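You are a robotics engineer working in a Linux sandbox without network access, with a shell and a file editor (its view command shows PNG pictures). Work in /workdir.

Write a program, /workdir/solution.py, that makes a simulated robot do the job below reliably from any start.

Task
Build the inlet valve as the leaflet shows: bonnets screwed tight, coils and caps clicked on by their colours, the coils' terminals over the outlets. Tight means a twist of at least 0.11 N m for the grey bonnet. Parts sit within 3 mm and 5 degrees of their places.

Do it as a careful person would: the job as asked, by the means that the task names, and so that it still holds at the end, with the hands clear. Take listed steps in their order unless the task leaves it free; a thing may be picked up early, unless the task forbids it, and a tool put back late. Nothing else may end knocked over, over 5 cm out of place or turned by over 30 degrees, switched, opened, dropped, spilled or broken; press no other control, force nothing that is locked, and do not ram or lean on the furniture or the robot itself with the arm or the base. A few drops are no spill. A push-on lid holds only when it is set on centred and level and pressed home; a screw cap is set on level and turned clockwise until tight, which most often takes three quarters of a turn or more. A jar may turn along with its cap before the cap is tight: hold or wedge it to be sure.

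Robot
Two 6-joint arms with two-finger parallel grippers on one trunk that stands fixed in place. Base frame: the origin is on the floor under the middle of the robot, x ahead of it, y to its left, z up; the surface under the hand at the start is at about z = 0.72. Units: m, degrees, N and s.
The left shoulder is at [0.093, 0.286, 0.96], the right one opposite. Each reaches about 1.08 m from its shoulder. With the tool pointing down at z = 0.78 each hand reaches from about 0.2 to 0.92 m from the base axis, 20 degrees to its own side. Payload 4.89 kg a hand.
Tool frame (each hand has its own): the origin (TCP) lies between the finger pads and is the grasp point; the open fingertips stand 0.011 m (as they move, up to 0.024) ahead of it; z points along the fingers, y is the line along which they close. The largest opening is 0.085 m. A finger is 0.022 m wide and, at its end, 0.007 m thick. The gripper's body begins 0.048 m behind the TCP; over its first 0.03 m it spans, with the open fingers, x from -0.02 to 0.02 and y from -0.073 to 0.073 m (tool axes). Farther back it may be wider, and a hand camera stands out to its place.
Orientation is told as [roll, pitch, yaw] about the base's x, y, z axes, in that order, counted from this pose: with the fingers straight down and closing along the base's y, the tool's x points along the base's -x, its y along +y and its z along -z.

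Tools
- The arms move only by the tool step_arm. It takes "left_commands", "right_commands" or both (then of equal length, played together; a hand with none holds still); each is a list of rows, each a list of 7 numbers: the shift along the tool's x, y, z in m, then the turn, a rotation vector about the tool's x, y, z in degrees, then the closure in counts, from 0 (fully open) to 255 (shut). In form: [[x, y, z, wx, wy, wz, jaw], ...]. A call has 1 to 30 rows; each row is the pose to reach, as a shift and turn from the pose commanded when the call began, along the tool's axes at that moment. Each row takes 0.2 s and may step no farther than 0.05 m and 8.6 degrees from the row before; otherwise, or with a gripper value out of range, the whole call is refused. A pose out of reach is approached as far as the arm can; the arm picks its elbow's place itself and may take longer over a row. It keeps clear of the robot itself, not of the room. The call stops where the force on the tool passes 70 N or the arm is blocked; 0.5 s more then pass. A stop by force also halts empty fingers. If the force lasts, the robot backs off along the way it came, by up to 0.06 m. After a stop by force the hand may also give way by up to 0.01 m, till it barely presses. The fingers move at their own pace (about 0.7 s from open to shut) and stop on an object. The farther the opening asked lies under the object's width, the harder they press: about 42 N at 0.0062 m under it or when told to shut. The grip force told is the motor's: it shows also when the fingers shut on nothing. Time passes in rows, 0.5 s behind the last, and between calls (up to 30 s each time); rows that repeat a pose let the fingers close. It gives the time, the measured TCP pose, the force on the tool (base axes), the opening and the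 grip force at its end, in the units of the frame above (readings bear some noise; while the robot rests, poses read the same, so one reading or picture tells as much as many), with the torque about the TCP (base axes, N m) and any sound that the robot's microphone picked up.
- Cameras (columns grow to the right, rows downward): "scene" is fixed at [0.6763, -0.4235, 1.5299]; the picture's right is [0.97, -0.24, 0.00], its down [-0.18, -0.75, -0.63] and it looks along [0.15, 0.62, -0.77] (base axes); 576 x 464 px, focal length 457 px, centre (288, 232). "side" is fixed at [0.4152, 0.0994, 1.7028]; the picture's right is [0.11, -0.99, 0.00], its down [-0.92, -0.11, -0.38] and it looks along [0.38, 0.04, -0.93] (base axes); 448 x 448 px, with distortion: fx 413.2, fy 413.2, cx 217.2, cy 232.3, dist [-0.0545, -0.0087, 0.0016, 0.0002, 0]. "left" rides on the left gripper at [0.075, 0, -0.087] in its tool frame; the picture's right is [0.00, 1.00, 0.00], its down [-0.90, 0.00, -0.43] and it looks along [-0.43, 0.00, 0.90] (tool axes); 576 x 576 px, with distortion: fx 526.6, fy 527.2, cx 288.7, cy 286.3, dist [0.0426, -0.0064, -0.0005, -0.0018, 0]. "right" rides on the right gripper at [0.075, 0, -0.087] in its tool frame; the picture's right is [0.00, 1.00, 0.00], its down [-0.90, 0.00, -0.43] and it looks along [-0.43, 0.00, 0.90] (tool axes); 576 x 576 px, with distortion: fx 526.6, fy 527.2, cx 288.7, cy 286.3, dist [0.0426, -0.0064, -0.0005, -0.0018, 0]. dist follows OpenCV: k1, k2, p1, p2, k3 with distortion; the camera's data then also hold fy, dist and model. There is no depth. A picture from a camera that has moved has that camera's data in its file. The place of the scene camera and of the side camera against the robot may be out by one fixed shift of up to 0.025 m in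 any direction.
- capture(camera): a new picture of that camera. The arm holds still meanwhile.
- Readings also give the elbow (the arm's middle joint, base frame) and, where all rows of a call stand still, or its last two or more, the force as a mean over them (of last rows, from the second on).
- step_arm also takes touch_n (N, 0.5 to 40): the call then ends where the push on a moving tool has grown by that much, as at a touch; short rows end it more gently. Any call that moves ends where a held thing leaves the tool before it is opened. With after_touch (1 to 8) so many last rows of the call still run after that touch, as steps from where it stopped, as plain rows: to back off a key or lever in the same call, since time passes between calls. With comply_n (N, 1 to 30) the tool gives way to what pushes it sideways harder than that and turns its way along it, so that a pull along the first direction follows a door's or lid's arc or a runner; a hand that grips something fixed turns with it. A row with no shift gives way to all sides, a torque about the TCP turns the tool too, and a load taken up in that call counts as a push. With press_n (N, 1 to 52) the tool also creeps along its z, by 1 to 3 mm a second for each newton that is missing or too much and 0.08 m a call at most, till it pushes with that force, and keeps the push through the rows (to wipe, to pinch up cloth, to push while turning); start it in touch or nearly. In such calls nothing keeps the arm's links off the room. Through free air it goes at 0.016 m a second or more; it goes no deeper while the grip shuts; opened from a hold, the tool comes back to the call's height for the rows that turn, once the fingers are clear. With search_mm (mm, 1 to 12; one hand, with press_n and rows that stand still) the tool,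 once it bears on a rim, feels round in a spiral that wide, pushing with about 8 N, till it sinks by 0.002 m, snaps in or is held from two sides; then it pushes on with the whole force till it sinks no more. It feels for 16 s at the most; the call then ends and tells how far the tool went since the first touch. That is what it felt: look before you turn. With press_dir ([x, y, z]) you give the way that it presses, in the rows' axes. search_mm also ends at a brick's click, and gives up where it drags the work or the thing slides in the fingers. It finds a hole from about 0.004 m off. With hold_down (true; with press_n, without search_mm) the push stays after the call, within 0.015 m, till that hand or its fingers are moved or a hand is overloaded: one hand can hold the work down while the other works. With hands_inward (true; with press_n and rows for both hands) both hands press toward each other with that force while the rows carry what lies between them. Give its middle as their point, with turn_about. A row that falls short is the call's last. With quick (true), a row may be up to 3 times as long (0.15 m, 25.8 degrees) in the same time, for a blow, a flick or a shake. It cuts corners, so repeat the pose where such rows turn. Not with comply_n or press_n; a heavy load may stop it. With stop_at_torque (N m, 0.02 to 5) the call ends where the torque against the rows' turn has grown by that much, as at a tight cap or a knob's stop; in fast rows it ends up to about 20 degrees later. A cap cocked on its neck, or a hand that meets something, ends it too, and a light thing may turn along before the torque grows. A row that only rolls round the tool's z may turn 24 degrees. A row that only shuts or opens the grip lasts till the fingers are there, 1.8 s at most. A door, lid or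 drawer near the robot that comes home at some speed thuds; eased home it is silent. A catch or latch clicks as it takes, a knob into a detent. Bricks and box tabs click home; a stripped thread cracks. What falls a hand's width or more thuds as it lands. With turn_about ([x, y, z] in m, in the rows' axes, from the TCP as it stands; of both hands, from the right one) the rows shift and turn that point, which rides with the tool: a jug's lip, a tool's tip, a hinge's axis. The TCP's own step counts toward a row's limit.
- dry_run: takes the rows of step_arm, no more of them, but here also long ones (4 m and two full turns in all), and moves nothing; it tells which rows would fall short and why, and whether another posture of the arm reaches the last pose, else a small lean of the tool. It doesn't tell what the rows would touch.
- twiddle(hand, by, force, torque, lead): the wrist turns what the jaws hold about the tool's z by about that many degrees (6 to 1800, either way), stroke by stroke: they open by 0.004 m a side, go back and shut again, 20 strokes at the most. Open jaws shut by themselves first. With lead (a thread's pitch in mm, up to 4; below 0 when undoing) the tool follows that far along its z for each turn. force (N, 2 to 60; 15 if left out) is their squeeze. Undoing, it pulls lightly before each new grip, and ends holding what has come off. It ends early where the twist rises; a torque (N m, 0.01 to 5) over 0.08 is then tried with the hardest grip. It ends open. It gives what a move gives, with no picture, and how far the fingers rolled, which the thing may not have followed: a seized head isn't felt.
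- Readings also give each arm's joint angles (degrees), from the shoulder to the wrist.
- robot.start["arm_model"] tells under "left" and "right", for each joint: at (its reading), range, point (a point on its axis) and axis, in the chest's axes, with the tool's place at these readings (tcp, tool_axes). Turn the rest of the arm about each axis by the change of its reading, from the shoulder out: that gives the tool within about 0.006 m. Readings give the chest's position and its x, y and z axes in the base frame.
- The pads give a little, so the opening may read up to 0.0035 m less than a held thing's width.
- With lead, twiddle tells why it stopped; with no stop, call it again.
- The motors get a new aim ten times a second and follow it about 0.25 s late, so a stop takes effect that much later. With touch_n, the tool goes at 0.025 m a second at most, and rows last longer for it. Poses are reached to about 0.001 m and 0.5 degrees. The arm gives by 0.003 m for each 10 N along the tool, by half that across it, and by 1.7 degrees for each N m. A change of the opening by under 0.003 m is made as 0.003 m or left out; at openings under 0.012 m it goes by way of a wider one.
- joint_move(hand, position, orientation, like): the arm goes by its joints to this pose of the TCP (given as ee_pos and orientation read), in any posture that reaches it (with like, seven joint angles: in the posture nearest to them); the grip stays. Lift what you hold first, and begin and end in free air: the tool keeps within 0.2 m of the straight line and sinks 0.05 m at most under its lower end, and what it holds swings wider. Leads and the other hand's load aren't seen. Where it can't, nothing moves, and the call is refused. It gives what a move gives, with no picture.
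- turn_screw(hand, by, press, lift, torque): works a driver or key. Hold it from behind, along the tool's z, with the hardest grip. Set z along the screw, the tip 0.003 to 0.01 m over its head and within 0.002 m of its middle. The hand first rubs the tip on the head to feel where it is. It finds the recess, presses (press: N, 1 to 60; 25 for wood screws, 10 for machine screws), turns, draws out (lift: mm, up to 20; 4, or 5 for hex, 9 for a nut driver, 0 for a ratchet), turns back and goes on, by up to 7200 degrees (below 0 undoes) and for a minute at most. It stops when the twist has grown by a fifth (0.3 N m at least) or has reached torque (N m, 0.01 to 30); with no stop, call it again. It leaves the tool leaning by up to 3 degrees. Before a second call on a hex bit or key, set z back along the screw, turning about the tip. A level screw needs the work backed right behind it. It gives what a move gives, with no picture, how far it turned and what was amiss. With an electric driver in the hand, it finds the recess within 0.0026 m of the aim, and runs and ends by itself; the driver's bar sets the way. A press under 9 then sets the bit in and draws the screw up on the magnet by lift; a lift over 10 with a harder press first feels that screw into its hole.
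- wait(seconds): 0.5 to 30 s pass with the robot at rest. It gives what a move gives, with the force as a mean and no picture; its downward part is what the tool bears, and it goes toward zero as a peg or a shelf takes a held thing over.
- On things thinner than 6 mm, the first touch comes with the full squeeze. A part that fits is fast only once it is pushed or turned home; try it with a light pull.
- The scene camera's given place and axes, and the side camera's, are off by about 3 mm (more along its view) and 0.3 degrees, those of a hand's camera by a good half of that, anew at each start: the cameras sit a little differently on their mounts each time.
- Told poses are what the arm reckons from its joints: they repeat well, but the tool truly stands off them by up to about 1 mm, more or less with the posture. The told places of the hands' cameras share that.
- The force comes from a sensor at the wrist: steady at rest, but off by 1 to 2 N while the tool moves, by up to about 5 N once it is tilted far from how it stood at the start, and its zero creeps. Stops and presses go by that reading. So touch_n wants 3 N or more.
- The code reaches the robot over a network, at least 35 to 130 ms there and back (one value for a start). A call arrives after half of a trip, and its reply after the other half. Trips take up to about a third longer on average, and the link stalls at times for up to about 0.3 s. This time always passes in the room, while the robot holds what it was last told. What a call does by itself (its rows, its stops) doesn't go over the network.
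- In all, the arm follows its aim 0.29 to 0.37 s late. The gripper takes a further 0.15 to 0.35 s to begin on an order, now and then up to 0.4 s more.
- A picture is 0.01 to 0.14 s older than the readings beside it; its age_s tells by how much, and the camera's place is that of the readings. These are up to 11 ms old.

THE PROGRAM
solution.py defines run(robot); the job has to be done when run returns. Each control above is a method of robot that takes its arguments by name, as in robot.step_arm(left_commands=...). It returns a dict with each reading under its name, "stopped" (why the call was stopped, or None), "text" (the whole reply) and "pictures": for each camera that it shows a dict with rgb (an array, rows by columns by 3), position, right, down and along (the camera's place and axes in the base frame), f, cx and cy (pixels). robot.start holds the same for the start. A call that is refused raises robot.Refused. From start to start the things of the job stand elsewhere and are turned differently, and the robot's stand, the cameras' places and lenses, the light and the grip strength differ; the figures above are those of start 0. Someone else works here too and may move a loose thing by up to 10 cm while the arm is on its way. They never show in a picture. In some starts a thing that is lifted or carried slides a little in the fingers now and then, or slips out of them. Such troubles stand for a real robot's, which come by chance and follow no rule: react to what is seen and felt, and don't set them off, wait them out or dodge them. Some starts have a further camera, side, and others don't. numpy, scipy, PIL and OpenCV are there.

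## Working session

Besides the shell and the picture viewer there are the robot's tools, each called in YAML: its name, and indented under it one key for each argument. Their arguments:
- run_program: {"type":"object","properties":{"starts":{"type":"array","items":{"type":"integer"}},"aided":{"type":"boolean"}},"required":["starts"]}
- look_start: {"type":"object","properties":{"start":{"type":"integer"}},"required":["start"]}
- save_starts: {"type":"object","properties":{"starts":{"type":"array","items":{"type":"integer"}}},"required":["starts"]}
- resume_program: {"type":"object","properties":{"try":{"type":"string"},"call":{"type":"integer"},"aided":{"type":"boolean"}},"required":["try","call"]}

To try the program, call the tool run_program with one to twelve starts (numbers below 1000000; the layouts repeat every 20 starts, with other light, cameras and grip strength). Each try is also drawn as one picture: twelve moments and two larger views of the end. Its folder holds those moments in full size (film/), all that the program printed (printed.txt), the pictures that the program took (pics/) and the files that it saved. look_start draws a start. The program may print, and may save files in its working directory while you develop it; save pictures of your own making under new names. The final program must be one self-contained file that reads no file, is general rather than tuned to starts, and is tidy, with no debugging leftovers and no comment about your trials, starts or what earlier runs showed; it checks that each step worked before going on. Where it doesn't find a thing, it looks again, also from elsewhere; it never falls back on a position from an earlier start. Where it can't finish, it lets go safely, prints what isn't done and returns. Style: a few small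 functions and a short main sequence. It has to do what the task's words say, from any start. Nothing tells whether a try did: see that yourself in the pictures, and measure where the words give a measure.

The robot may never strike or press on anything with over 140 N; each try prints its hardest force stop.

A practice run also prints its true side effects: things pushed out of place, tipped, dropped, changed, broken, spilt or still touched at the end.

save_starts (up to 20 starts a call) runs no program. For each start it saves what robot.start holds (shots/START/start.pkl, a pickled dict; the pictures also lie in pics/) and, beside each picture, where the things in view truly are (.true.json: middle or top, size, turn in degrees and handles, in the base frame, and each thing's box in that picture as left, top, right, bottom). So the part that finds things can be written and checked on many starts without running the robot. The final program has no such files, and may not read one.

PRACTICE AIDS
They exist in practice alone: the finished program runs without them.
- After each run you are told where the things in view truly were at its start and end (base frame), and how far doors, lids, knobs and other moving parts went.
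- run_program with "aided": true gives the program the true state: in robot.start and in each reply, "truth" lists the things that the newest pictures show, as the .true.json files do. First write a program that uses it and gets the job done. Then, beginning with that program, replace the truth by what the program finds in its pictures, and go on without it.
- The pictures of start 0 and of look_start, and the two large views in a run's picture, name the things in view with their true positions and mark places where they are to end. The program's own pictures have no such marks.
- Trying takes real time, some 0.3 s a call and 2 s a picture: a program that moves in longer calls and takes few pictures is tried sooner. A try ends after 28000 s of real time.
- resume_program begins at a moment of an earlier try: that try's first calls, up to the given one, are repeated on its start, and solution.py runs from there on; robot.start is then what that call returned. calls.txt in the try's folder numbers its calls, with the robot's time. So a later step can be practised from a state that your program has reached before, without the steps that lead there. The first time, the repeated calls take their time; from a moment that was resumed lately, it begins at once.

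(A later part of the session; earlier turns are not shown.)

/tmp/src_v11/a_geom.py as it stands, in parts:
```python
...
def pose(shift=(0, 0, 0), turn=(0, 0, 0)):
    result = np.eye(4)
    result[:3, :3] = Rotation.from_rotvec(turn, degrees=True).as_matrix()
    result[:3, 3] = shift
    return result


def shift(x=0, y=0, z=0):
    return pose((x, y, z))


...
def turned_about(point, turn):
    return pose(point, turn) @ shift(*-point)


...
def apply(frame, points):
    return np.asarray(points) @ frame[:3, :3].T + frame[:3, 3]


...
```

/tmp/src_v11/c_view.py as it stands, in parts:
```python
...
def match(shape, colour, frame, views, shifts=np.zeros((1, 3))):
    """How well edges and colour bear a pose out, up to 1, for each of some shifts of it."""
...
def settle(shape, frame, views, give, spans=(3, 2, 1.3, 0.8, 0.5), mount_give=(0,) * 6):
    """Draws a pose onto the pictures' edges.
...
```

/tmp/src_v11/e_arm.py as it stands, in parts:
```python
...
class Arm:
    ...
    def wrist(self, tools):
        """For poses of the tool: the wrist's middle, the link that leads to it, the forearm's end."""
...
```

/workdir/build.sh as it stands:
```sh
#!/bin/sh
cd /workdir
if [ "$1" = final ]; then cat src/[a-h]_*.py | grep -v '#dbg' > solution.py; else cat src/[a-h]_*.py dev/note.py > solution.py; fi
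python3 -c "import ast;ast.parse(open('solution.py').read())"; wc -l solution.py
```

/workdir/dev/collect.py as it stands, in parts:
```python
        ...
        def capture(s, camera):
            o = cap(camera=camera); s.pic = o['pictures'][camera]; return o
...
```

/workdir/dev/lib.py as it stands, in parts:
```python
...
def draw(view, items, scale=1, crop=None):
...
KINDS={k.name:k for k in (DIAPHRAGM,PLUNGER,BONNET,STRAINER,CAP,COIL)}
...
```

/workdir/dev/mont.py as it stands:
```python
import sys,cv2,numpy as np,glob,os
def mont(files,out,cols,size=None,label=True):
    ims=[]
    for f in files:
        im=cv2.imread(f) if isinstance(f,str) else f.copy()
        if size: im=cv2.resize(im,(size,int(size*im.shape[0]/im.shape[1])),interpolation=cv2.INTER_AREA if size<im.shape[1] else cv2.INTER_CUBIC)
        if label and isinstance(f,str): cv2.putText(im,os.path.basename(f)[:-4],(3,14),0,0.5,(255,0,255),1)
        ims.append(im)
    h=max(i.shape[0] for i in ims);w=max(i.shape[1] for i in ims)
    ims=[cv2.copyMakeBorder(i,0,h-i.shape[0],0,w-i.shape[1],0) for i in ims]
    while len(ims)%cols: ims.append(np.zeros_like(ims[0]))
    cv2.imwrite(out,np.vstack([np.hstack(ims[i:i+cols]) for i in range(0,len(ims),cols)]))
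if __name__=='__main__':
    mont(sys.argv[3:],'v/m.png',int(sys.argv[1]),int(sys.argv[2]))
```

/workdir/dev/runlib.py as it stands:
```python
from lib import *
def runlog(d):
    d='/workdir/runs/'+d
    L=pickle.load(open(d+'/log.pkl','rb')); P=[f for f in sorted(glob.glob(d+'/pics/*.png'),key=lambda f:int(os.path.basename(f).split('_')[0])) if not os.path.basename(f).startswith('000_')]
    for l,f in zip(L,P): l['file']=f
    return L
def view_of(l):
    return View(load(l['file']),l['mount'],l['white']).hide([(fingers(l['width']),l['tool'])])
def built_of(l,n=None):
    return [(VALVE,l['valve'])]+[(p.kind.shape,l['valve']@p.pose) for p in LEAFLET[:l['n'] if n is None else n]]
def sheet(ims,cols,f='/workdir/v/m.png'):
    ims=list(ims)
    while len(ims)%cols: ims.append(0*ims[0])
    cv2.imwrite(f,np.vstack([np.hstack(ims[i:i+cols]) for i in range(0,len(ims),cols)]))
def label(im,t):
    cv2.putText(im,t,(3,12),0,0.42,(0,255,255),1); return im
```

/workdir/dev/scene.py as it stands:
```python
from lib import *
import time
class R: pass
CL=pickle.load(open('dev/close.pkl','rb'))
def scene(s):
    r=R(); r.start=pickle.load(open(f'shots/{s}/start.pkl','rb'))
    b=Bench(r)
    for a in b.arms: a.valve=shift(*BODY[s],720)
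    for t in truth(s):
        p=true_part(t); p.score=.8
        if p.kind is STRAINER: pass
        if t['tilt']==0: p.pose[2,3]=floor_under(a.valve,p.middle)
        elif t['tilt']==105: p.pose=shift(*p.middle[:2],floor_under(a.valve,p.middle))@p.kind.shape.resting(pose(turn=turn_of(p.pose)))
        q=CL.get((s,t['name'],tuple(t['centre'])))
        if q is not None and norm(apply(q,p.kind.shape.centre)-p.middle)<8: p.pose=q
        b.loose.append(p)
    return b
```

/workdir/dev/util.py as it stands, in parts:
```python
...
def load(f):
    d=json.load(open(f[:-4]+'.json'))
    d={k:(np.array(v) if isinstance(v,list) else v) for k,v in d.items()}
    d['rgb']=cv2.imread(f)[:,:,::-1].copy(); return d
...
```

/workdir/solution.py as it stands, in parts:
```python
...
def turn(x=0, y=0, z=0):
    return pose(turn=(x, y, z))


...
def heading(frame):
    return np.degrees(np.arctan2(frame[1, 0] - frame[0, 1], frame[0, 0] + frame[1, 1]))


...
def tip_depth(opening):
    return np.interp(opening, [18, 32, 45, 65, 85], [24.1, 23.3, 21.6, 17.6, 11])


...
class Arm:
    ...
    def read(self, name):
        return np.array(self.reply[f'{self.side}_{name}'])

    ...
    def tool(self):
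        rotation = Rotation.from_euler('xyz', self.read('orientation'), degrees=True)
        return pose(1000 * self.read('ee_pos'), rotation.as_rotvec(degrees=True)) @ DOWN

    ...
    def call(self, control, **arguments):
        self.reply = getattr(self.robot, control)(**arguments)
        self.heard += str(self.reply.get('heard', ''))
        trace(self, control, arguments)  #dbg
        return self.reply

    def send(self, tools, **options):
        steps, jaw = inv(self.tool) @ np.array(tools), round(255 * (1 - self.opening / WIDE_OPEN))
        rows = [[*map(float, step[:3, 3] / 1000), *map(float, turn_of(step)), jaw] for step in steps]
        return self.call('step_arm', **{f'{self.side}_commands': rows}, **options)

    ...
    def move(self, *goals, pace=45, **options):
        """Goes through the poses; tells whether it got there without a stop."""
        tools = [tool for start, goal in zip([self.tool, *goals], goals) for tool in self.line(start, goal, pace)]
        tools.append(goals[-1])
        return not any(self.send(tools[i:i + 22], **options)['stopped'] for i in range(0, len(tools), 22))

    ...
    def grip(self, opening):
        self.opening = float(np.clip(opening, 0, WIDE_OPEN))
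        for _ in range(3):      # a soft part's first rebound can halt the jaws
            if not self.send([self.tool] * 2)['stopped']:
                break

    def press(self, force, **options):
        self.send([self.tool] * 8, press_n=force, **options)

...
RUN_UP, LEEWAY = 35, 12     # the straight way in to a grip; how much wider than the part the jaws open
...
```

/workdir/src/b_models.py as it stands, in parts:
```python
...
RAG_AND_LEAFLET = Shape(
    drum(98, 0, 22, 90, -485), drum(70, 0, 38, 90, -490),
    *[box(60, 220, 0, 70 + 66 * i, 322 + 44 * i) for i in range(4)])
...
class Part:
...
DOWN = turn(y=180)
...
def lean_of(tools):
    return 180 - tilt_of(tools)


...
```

```bash
cd /workdir && cat > dev/t16.py <<'E'
from runlib import *
ims=[]
def add(l,items,txt,c=None,sc=.66):
    v=view_of(l); ims.append(label(draw(v,items,sc,(apply(l['tool'],(0,0,75)) if c is None else c,190)),txt))
def parts(l): return [Part(KINDS[n.split()[1]],n.split()[0],p,s) for n,p,s in l['loose']]
L=runlog('012_start74')
for l in L:
    if l['tag']=='pre' and (385<l['t']<400 or 1481<l['t']<1506):
        k=KINDS[l['name'].split()[1]]; add(l,[(k.shape,l['pose'])],f"74 {l['t']}"); v=view_of(l)
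        f=settle(k.shape,l['pose'],[v],(0.7,0.7,0.2,0,0,0),(1.5,1,.5)); print(match(k.shape,None,f,[v]),match(k.shape,l['name'].split()[0],f,[v])); print(l['tool'])
L=runlog('012_start62')
for l in L:
    if l['tag']=='stock' and any(p.name=='red cap' and abs(p.score-.66)<.006 for p in parts(l)):
        add(l,[(p.kind.shape,p.pose,(0,255,0)) for p in parts(l) if p.name=='red cap'],f"62 {l['t']}",sc=1)
L=[l for l in runlog('012_start73') if l['tag']=='stock']
for l in L[-2:]: add(l,[(RAG_AND_LEAFLET,l['valve'])],f"73 {l['t']}")
L=[l for l in runlog('012_start69') if l['tag']=='sits']
for l in L[:2]: add(l,[],f"69 {l['t']}",apply(l['valve'],(0,64,45)),1.5)
sheet(ims,4)
E
export OMP_NUM_THREADS=1 OPENBLAS_NUM_THREADS=1; python3 dev/t16.py; awk '$2>170 && $2<200' runs/012_start69/calls.txt | tr '\n' ';'
```

```text
[0.5] [0.32]
[[  0.02  -0.98   0.18 926.9 ]
 [ -0.77   0.1    0.63 189.  ]
 [ -0.63  -0.15  -0.76 786.3 ]
 [  0.     0.     0.     1.  ]]
[0.69] [0.78]
[[  0.45  -0.26   0.86 677.9 ]
 [ -0.08  -0.96  -0.25  37.1 ]
 [  0.89   0.04  -0.45 766.9 ]
 [  0.     0.     0.     1.  ]]
60 172.5 s step_arm;61 173.8 s step_arm;62 173.9 s capture;63 175.2 s step_arm;64 178.3 s step_arm;65 180.7 s step_arm;66 182.2 s step_arm;67 183.8 s step_arm;68 183.9 s capture;69 188.4 s step_arm;70 188.5 s capture;71 193.0 s step_arm;72 197.0 s step_arm;73 197.1 s capture;74 199.8 s step_arm;75 199.9 s capture;
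```

View /workdir/v/m.png

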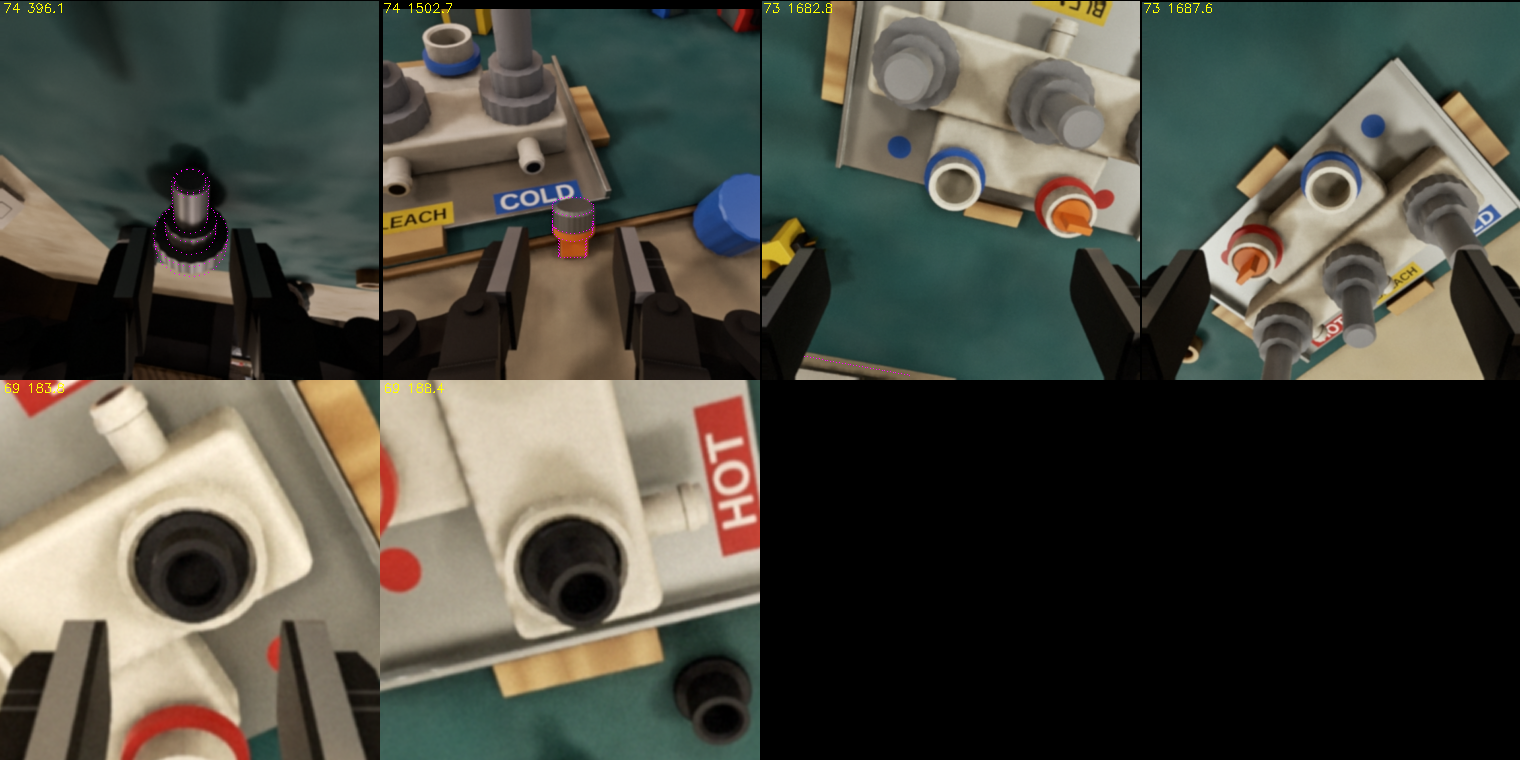

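```bash
cd /workdir && awk '$2>1480 && $2<1512' runs/012_start74/calls.txt | tr '\n' ';'; echo; awk '$2>1262 && $2<1302' runs/012_start77/calls.txt | tr '\n' ';'; ./build.sh; cat >> solution.py <<'E'


def run(robot):
    print(robot.start['text'][:1200])
    for c in ('scene', 'side', 'left'):
        try: robot.capture(camera=c)
        except robot.Refused as e: print(e)
E
```

```text
469 1481.5 s step_arm;470 1481.6 s capture;471 1493.4 s step_arm;472 1500.0 s step_arm;473 1502.7 s step_arm;474 1502.8 s capture;475 1506.3 s step_arm;476 1507.4 s step_arm;477 1508.9 s step_arm;
395 1265.5 s step_arm;396 1267.2 s step_arm;397 1270.8 s step_arm;398 1271.0 s capture;399 1272.8 s step_arm;400 1277.7 s step_arm;401 1280.2 s step_arm;402 1282.7 s step_arm;403 1285.1 s step_arm;404 1287.6 s step_arm;405 1289.2 s step_arm;406 1290.8 s step_arm;407 1292.1 s step_arm;408 1293.7 s step_arm;409 1296.2 s step_arm;410 1298.6 s step_arm;411 1300.3 s step_arm;1230 solution.py
```

resume_program:
  try: "012_start74"
  call: 475
  aided: true

```text
start 74: the program ran to its end; ended at 1506 s after 3 calls; force stops 0; side effects: none; picture: runs/013_start74/film.png
truly, at the start (base frame, m): black diaphragm middle [0.69, 0.183, 0.729], turned -32.0 degrees; steel plunger middle [0.764, 0.241, 0.743], turned -134.0 degrees; black diaphragm middle [0.848, 0.369, 0.737], turned 142.0 degrees; steel plunger middle [0.612, 0.302, 0.735], turned 2.0 degrees; black diaphragm middle [0.687, 0.449, 0.729], turned 68.0 degrees; steel plunger middle [0.744, 0.347, 0.743], turned -70.0 degrees; orange inlet strainer middle [0.674, 0.037, 0.733], turned 76.0 degrees; orange inlet strainer middle [0.567, -0.083, 0.733], turned -52.0 degrees; grey bonnet middle [0.939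, 0.236, 0.742], turned -3.0 degrees; red coil middle [0.891, -0.182, 0.741], turned -90.0 degrees; grey bonnet middle [0.888, 0.312, 0.754], turned -90.0 degrees; yellow coil middle [0.941, 0.057, 0.741], turned 155.0 degrees; grey bonnet middle [0.853, 0.444, 0.738], turned -144.0 degrees; blue coil middle [0.935, -0.115, 0.741], turned -161.0 degrees; red inlet cap middle [0.767, -0.159, 0.742], turned -171.0 degrees; blue inlet cap middle [0.706, -0.055, 0.738], turned 133.0 degrees
truly, at the end (base frame, m): orange inlet strainer middle [0.719, 0.023, 0.733], turned 80.0 degrees; orange inlet strainer middle [0.553, -0.045, 0.729], turned -152.0 degrees; grey bonnet middle [0.79, 0.099, 0.782], turned -156.0 degrees; red coil middle [0.891, -0.182, 0.741], turned -90.0 degrees; grey bonnet middle [0.79, 0.163, 0.782], turned 174.0 degrees; yellow coil middle [0.941, 0.057, 0.741], turned 155.0 degrees; grey bonnet middle [0.79, 0.035, 0.782], turned 174.0 degrees; blue coil middle [0.935, -0.115, 0.741], turned -161.0 degrees; red inlet cap middle [0.767, -0.159, 0.742], turned -171.0 degrees; blue inlet cap middle [0.706, -0.055, 0.738], turned 132.0 degrees; valve body middle [0.799, 0.099, 0.748], turned -90.0 degrees; teal work board middle [0.88, 0.1, 0.729], turned -90.0 degrees; blue work board middle [0.652, 0.278, 0.534], turned -90.0 degrees
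t: 1506.3
left_ee_pos: [0.4688, 0.5588, 0.9904]
left_orientation: [0.0, 0.2, 0.1]
left_wrist_force: [0.5, -0.6, 1.4]
left_moment: [0.11, 0.1, 0.0]
left_grip_width: 0.0848
left_gripper_force: 0.0
left_joint angles: [-36.8, -6.9, 0.0, 119.3, 112.3, 90.1, -36.7]
left_elbow: [0.023, 0.3841, 1.3821]
right_ee_pos: [0.6923, 0.0349, 0.7784]
right_orientation: [2.9, 64.0, 167.8]
right_wrist_force: [2.5, -0.2, -0.9]
right_moment: [-0.12, 0.03, -0.17]
right_grip_width: 0.0315
right_gripper_force: 0.1
right_joint angles: [38.9, 64.6, 0.0, 84.2, 199.0, 136.9, -150.1]
right_elbow: [0.3541, -0.1743, 1.1429]
right joints allow a turn about the tool's z of: [320.0, -20.0]
the right forearm leant on something, up to 74 N
chest position: [0.0, 0.0001, 0.9601]
chest axes: [[1.0, 0.0, 0.0], [0.0, 1.0, 0.0], [0.0, 0.0, 1.0]]
hardest press of base, trunk or arm so far: 72 N
stops so far: 1
stopped in row 8 (right hand): the arm was blocked (forearm on something outside); the commanded pose is now the measured one
```

```bash
cd /workdir && ./build.sh; ls runs/013_start74 runs/013_start74/pics runs/013_start74/film; python3 - <<'E'
import cv2
im=cv2.imread('/workdir/runs/013_start74/film.png'); print(im.shape)
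E
```

```text
1230 solution.py
runs/013_start74:
calls.txt
film
film.png
pics
printed.txt
solution.py

runs/013_start74/film:
00_0s.png
01_44s.png
02_68s.png
03_148s.png
04_217s.png
05_316s.png
06_393s.png
07_593s.png
08_864s.png
09_1195s.png
10_1334s.png
11_1506s.png

runs/013_start74/pics:
529_scene.json
529_scene.png
530_side.json
530_side.png
531_left.json
531_left.png
(1000, 1280, 3)
```

View /workdir/runs/013_start74/film.png

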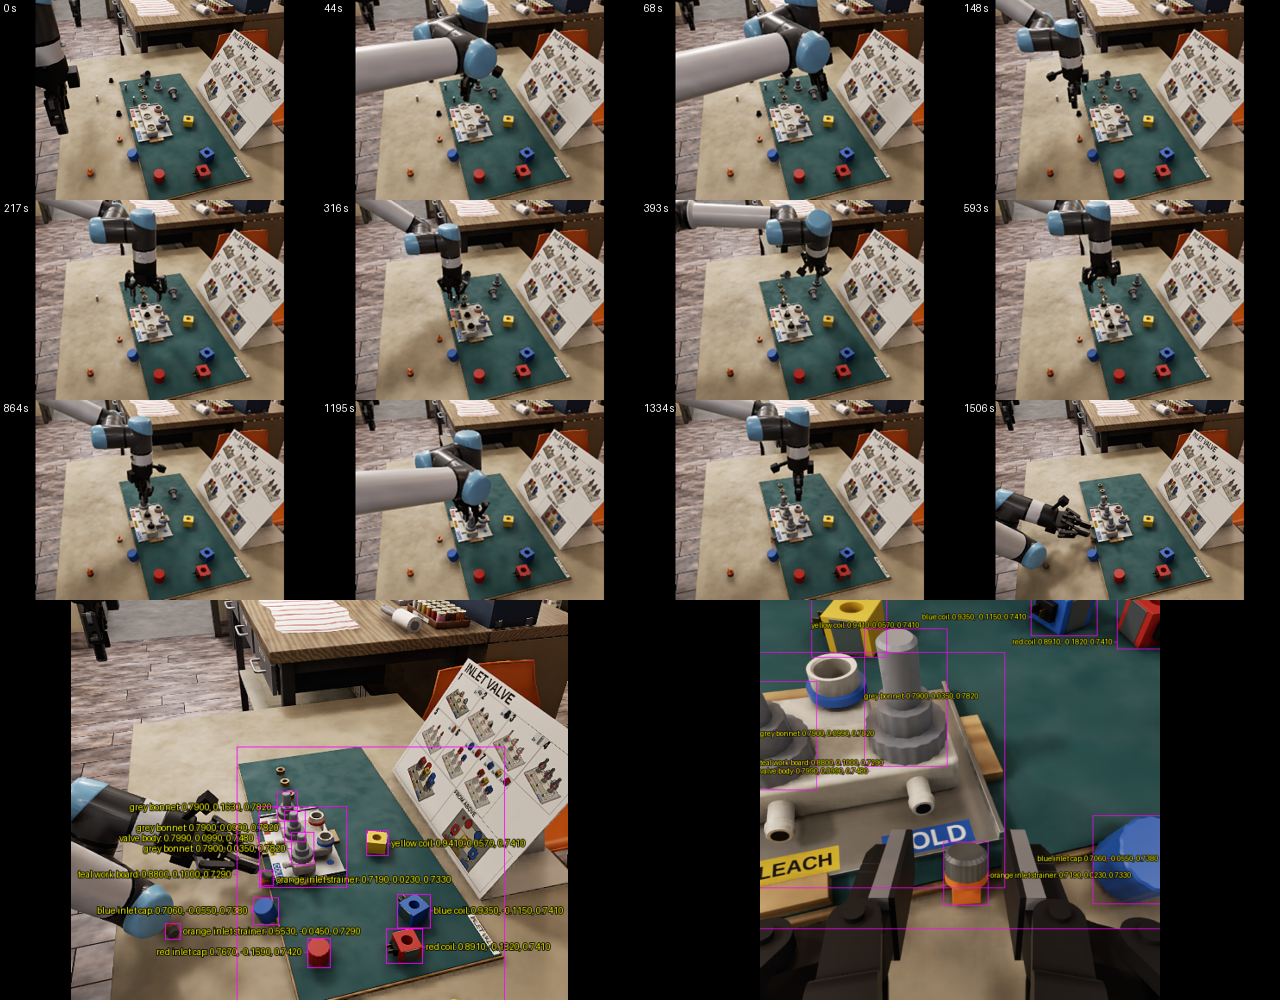

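```bash
cd /workdir && cat > dev/t17.py <<'E'
from runlib import *
from scene import *
b=scene(14); a=b.arms[1]
T=pose((692.3,34.9,778.4),Rotation.from_euler('xyz',[2.9,64,167.8],degrees=True).as_rotvec(degrees=True))@DOWN
m,l,e=a.wrist(T); print(m,l,m-100*l,e,a.base)
M=a.robot.start['arm_model']['right']; q=[38.9, 64.6, 0.0, 84.2, 199.0, 136.9, -150.1]
F=shift(*1000*np.array(a.robot.start['chest position']))
for at,p,ax,qq in zip(M['at'],M['point'],M['axis'],q):
    p=1000*np.array(p); print(apply(F,p),F[:3,:3]@ax); F=F@turned_about(p,np.array(ax)*(qq-at))
print(apply(F,1000*np.array(M['tcp'])))
o=[]
for d in sorted(os.listdir('runs')):
    if os.path.exists(f'runs/{d}/log.pkl'):
        for l in runlog(d):
            if l['tag']=='pre':
                ar=b.arms[l['side']=='right']; m,k,e=ar.wrist(l['tool']@shift(z=35)); o.append((round(e[2]-720),d,l['t'],l['name'],e[:2].round(),round(l['valve'][0,3]-325),round(m[2]-720),round(lean_of(l['tool']))))
for x in sorted(o,key=lambda x:x[0])[:14]: print(x)
print(sorted(x[6] for x in o)[:10])
E
export OMP_NUM_THREADS=1 OPENBLAS_NUM_THREADS=1; python3 dev/t17.py; python3 dev/mont.py 3 600 runs/013_start74/pics/*.png
```

```text
[482.56  92.77 884.35] [0.5  0.4  0.77] [432.68  52.55 807.58] [516.8  -51.76 807.58] [  60.  -420.1  959.8]
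[  60.  -420.1  959.8] [0. 0. 1.]
[ -26.62 -312.66  959.8 ] [-0.63  0.78  0.  ]
[ -26.62 -312.66  959.8 ] [0. 0. 0.]
[ 354.46 -173.6  1142.11] [-0.63  0.78  0.  ]
[512.45 -46.05 806.77] [ 0.63 -0.78 -0.  ]
[432.73  52.73 806.76] [-0.5  -0.4  -0.77]
[569.22  69.09 839.84] [ 0.87 -0.24 -0.44]
[692.44  35.2  777.72]
(43, '011_start43', 495.8, 'black diaphragm', array([364., 500.]), 464, 129, 64)
(55, '011_start47', 611.4, 'black diaphragm', array([423.,  80.]), 465, 134, 63)
(65, '012_start74', 1502.7, 'orange strainer', array([531., -57.]), 465, 140, 63)
(88, '009_start32', 466.1, 'grey bonnet', array([531., 535.]), 415, 166, 55)
(90, '011_start48', 443.4, 'black diaphragm', array([ 492., -360.]), 465, 133, 63)
(91, '012_start72', 642.9, 'grey bonnet', array([532., 537.]), 415, 168, 55)
(93, '009_start22', 237.9, 'black diaphragm', array([526.,  19.]), 465, 165, 55)
(95, '009_start35', 367.5, 'grey bonnet', array([480., 441.]), 415, 174, 55)
(96, '009_start26', 367.2, 'grey bonnet', array([535., 147.]), 365, 167, 55)
(96, '011_start47', 478.5, 'black diaphragm', array([ 582., -231.]), 465, 168, 54)
(107, '012_start73', 514.3, 'grey bonnet', array([505., 488.]), 415, 183, 50)
(111, '011_start48', 394.5, 'black diaphragm', array([589.,  96.]), 465, 178, 54)
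(112, '009_start34', 620.2, 'grey bonnet', array([561., 717.]), 465, 124, 66)
(112, '012_start74', 1070.4, 'grey bonnet', array([562., 717.]), 465, 122, 66)
[122, 124, 126, 127, 127, 127, 129, 129, 129, 132]
```

View /workdir/v/m.png

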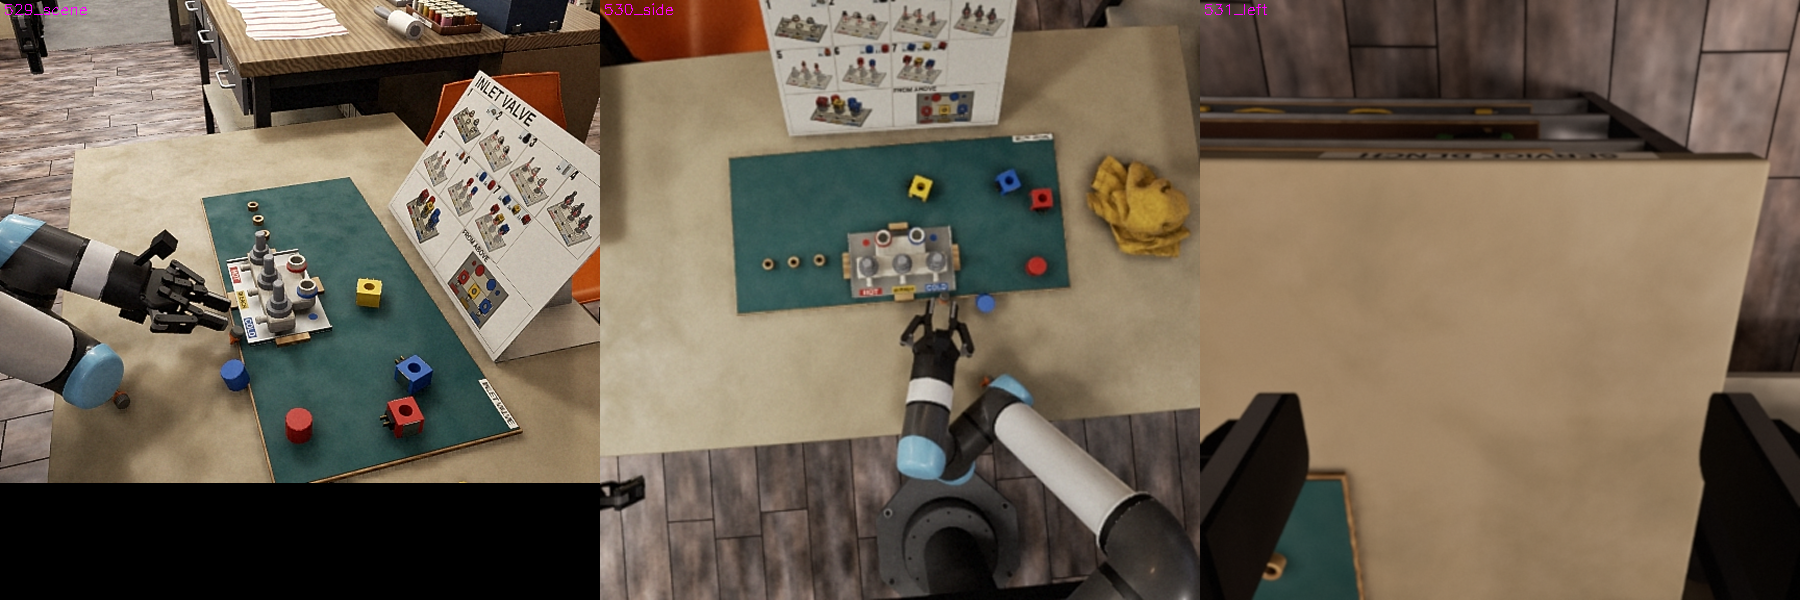

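```bash
cd /workdir && python3 - <<'E'
import pickle
for l in pickle.load(open('/workdir/runs/012_start74/log.pkl','rb')):
    if 1400<l['t']<1640:
        for t in l['truth']:
            if 'strainer' in t['name'] and t['centre'][0]<.6: print(l['t'],t['centre'],t['yaw'],end=';')
E
./build.sh; cat >> solution.py <<'E'


def run(robot):
    arm = Arm.__new__(Arm)
    arm.robot, arm.side, arm.reply, arm.sign, arm.base, arm.opening, arm.heard = robot, 'right', robot.start, -1, np.array([60, -420.1, 959.8]), 31, ''
    T = arm.tool
    for dx, dy, yaw, dl in ((0, -150, 0, 0), (60, -150, 0, 0), (130, -200, 0, 0), (0, -150, 0, 12), (130, -200, 0, 12)):
        G = shift(dx, dy, 0) @ turned_about(T[:3, 3], (0, -dl, yaw)) @ T
        G = shift(z=720 + 112 - arm.wrist(G)[2][2]) @ G
        if G[2, 3] < 775:
            G[2, 3] = 790
        arm.move(shift(z=110) @ arm.tool, shift(z=110) @ G, G, pace=20)
        for k in range(25):
            r = arm.send([shift(z=-2) @ arm.tool] * 2)
            if 'leant' in r['text'] or r['stopped'] or arm.tool[2, 3] < 755:
                break
        print(dx, dy, dl, k, arm.tool[:3, 3], [w.round() for w in arm.wrist(arm.tool)[::2]], r['right_elbow'], [l for l in r['text'].split('\n') if 'leant' in l or 'hardest' in l], r['stopped'], [k for k in r if 'lean' in k or 'hard' in k])
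E
```

```text
1437.5 [0.538, -0.042, 0.729] -147.0;1440.2 [0.538, -0.042, 0.729] -147.0;1442.4 [0.538, -0.042, 0.729] -147.0;1445.1 [0.538, -0.042, 0.729] -147.0;1447.5 [0.538, -0.042, 0.729] -147.0;1450.2 [0.538, -0.042, 0.729] -147.0;1456.9 [0.538, -0.042, 0.729] -147.0;1461.8 [0.538, -0.042, 0.729] -147.0;1468.3 [0.538, -0.042, 0.729] -147.0;1473.3 [0.538, -0.042, 0.729] -147.0;1481.5 [0.538, -0.042, 0.729] -147.0;1502.7 [0.538, -0.042, 0.729] -147.0;1516.1 [0.553, -0.046, 0.729] -153.0;1518.4 [0.553, -0.046, 0.729] -153.0;1520.8 [0.553, -0.046, 0.729] -153.0;1523.5 [0.553, -0.046, 0.729] -153.0;1525.8 [0.553, -0.046, 0.729] -153.0;1528.5 [0.553, -0.046, 0.729] -153.0;1566.0 [0.553, -0.046, 0.729] -153.0;1568.8 [0.553, -0.046, 0.729] -153.0;1571.2 [0.553, -0.046, 0.729] -153.0;1574.0 [0.553, -0.046, 0.729] -153.0;1576.4 [0.553, -0.046, 0.729] -153.0;1579.2 [0.553, -0.046, 0.729] -153.0;1588.4 [0.553, -0.046, 0.729] -153.0;1593.3 [0.553, -0.046, 0.729] -153.0;1600.0 [0.553, -0.046, 0.729] -153.0;1605.3 [0.553, -0.046, 0.729] -153.0;1621.2 [0.553, -0.046, 0.729] -153.0;1230 solution.py
```

resume_program:
  try: "012_start74"
  call: 474
  aided: true

```text
start 74: the program ran to its end; ended at 1645 s after 115 calls; force stops 0; side effects: none; picture: runs/014_start74/film.png
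truly, at the start (base frame, m): black diaphragm middle [0.69, 0.183, 0.729], turned -32.0 degrees; steel plunger middle [0.764, 0.241, 0.743], turned -134.0 degrees; black diaphragm middle [0.848, 0.369, 0.737], turned 142.0 degrees; steel plunger middle [0.612, 0.302, 0.735], turned 2.0 degrees; black diaphragm middle [0.687, 0.449, 0.729], turned 68.0 degrees; steel plunger middle [0.744, 0.347, 0.743], turned -70.0 degrees; orange inlet strainer middle [0.674, 0.037, 0.733], turned 76.0 degrees; orange inlet strainer middle [0.567, -0.083, 0.733], turned -52.0 degrees; grey bonnet middle [0.939, 0.236, 0.742], turned -3.0 degrees; red coil middle [0.891, -0.182, 0.741], turned -90.0 degrees; grey bonnet middle [0.888, 0.312, 0.754], turned -90.0 degrees; yellow coil middle [0.941, 0.057, 0.741], turned 155.0 degrees; grey bonnet middle [0.853, 0.444, 0.738], turned -144.0 degrees; blue coil middle [0.935, -0.115, 0.741], turned -161.0 degrees; red inlet cap middle [0.767, -0.159, 0.742], turned -171.0 degrees; blue inlet cap middle [0.706, -0.055, 0.738], turned 133.0 degrees
truly, at the end (base frame, m): black diaphragm middle [0.79, 0.163, 0.765], turned -137.0 degrees; steel plunger middle [0.79, 0.099, 0.78], turned -30.0 degrees; black diaphragm middle [0.79, 0.035, 0.765], turned -34.0 degrees; steel plunger middle [0.79, 0.164, 0.78], turned -134.0 degrees; black diaphragm middle [0.79, 0.1, 0.765], turned 159.0 degrees; steel plunger middle [0.79, 0.035, 0.78], turned 155.0 degrees; orange inlet strainer middle [0.719, 0.023, 0.733], turned 80.0 degrees; orange inlet strainer middle [0.538, -0.042, 0.729], turned -147.0 degrees; grey bonnet middle [0.79, 0.099, 0.782], turned -156.0 degrees; red coil middle [0.891, -0.182, 0.741], turned -90.0 degrees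; grey bonnet middle [0.79, 0.163, 0.782], turned 174.0 degrees; yellow coil middle [0.941, 0.057, 0.741], turned 155.0 degrees; grey bonnet middle [0.79, 0.035, 0.782], turned 174.0 degrees; blue coil middle [0.935, -0.115, 0.741], turned -161.0 degrees; red inlet cap middle [0.767, -0.159, 0.742], turned -171.0 degrees; blue inlet cap middle [0.706, -0.055, 0.738], turned 132.0 degrees
0 -150 0 21 [ 676.9 -112.6  760.9] [array([469., -52., 870.]), array([ 481., -198.,  788.])] [0.3862, -0.2399, 1.166] ['the right forearm leant on something, up to 23 N'] None ['the right forearm leant on something, up to 23 N']
60 -150 0 21 [ 738.  -112.3  761.9] [array([530., -52., 871.]), array([ 537., -197.,  788.])] [0.401, -0.253, 1.151] ['the right forearm leant on something, up to 24 N'] None ['the right forearm leant on something, up to 24 N']
130 -200 0 21 [ 807.6 -162.8  764. ] [array([ 600., -103.,  873.]), array([ 592., -246.,  788.])] [0.425, -0.2939, 1.138] ['the right forearm leant on something, up to 24 N'] None ['the right forearm leant on something, up to 24 N']
0 -150 12 21 [ 677.6 -112.1  817.5] [array([452., -51., 882.]), array([ 486., -186.,  788.])] [0.384, -0.2339, 1.1631] ['the right forearm leant on something, up to 16 N'] None ['the right forearm leant on something, up to 16 N']
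130 -200 12 21 [ 807.5 -162.5  818.6] [array([ 582., -102.,  883.]), array([ 595., -239.,  788.])] [0.424, -0.2899, 1.1369] ['the right forearm leant on something, up to 6 N'] None ['the right forearm leant on something, up to 6 N']
```

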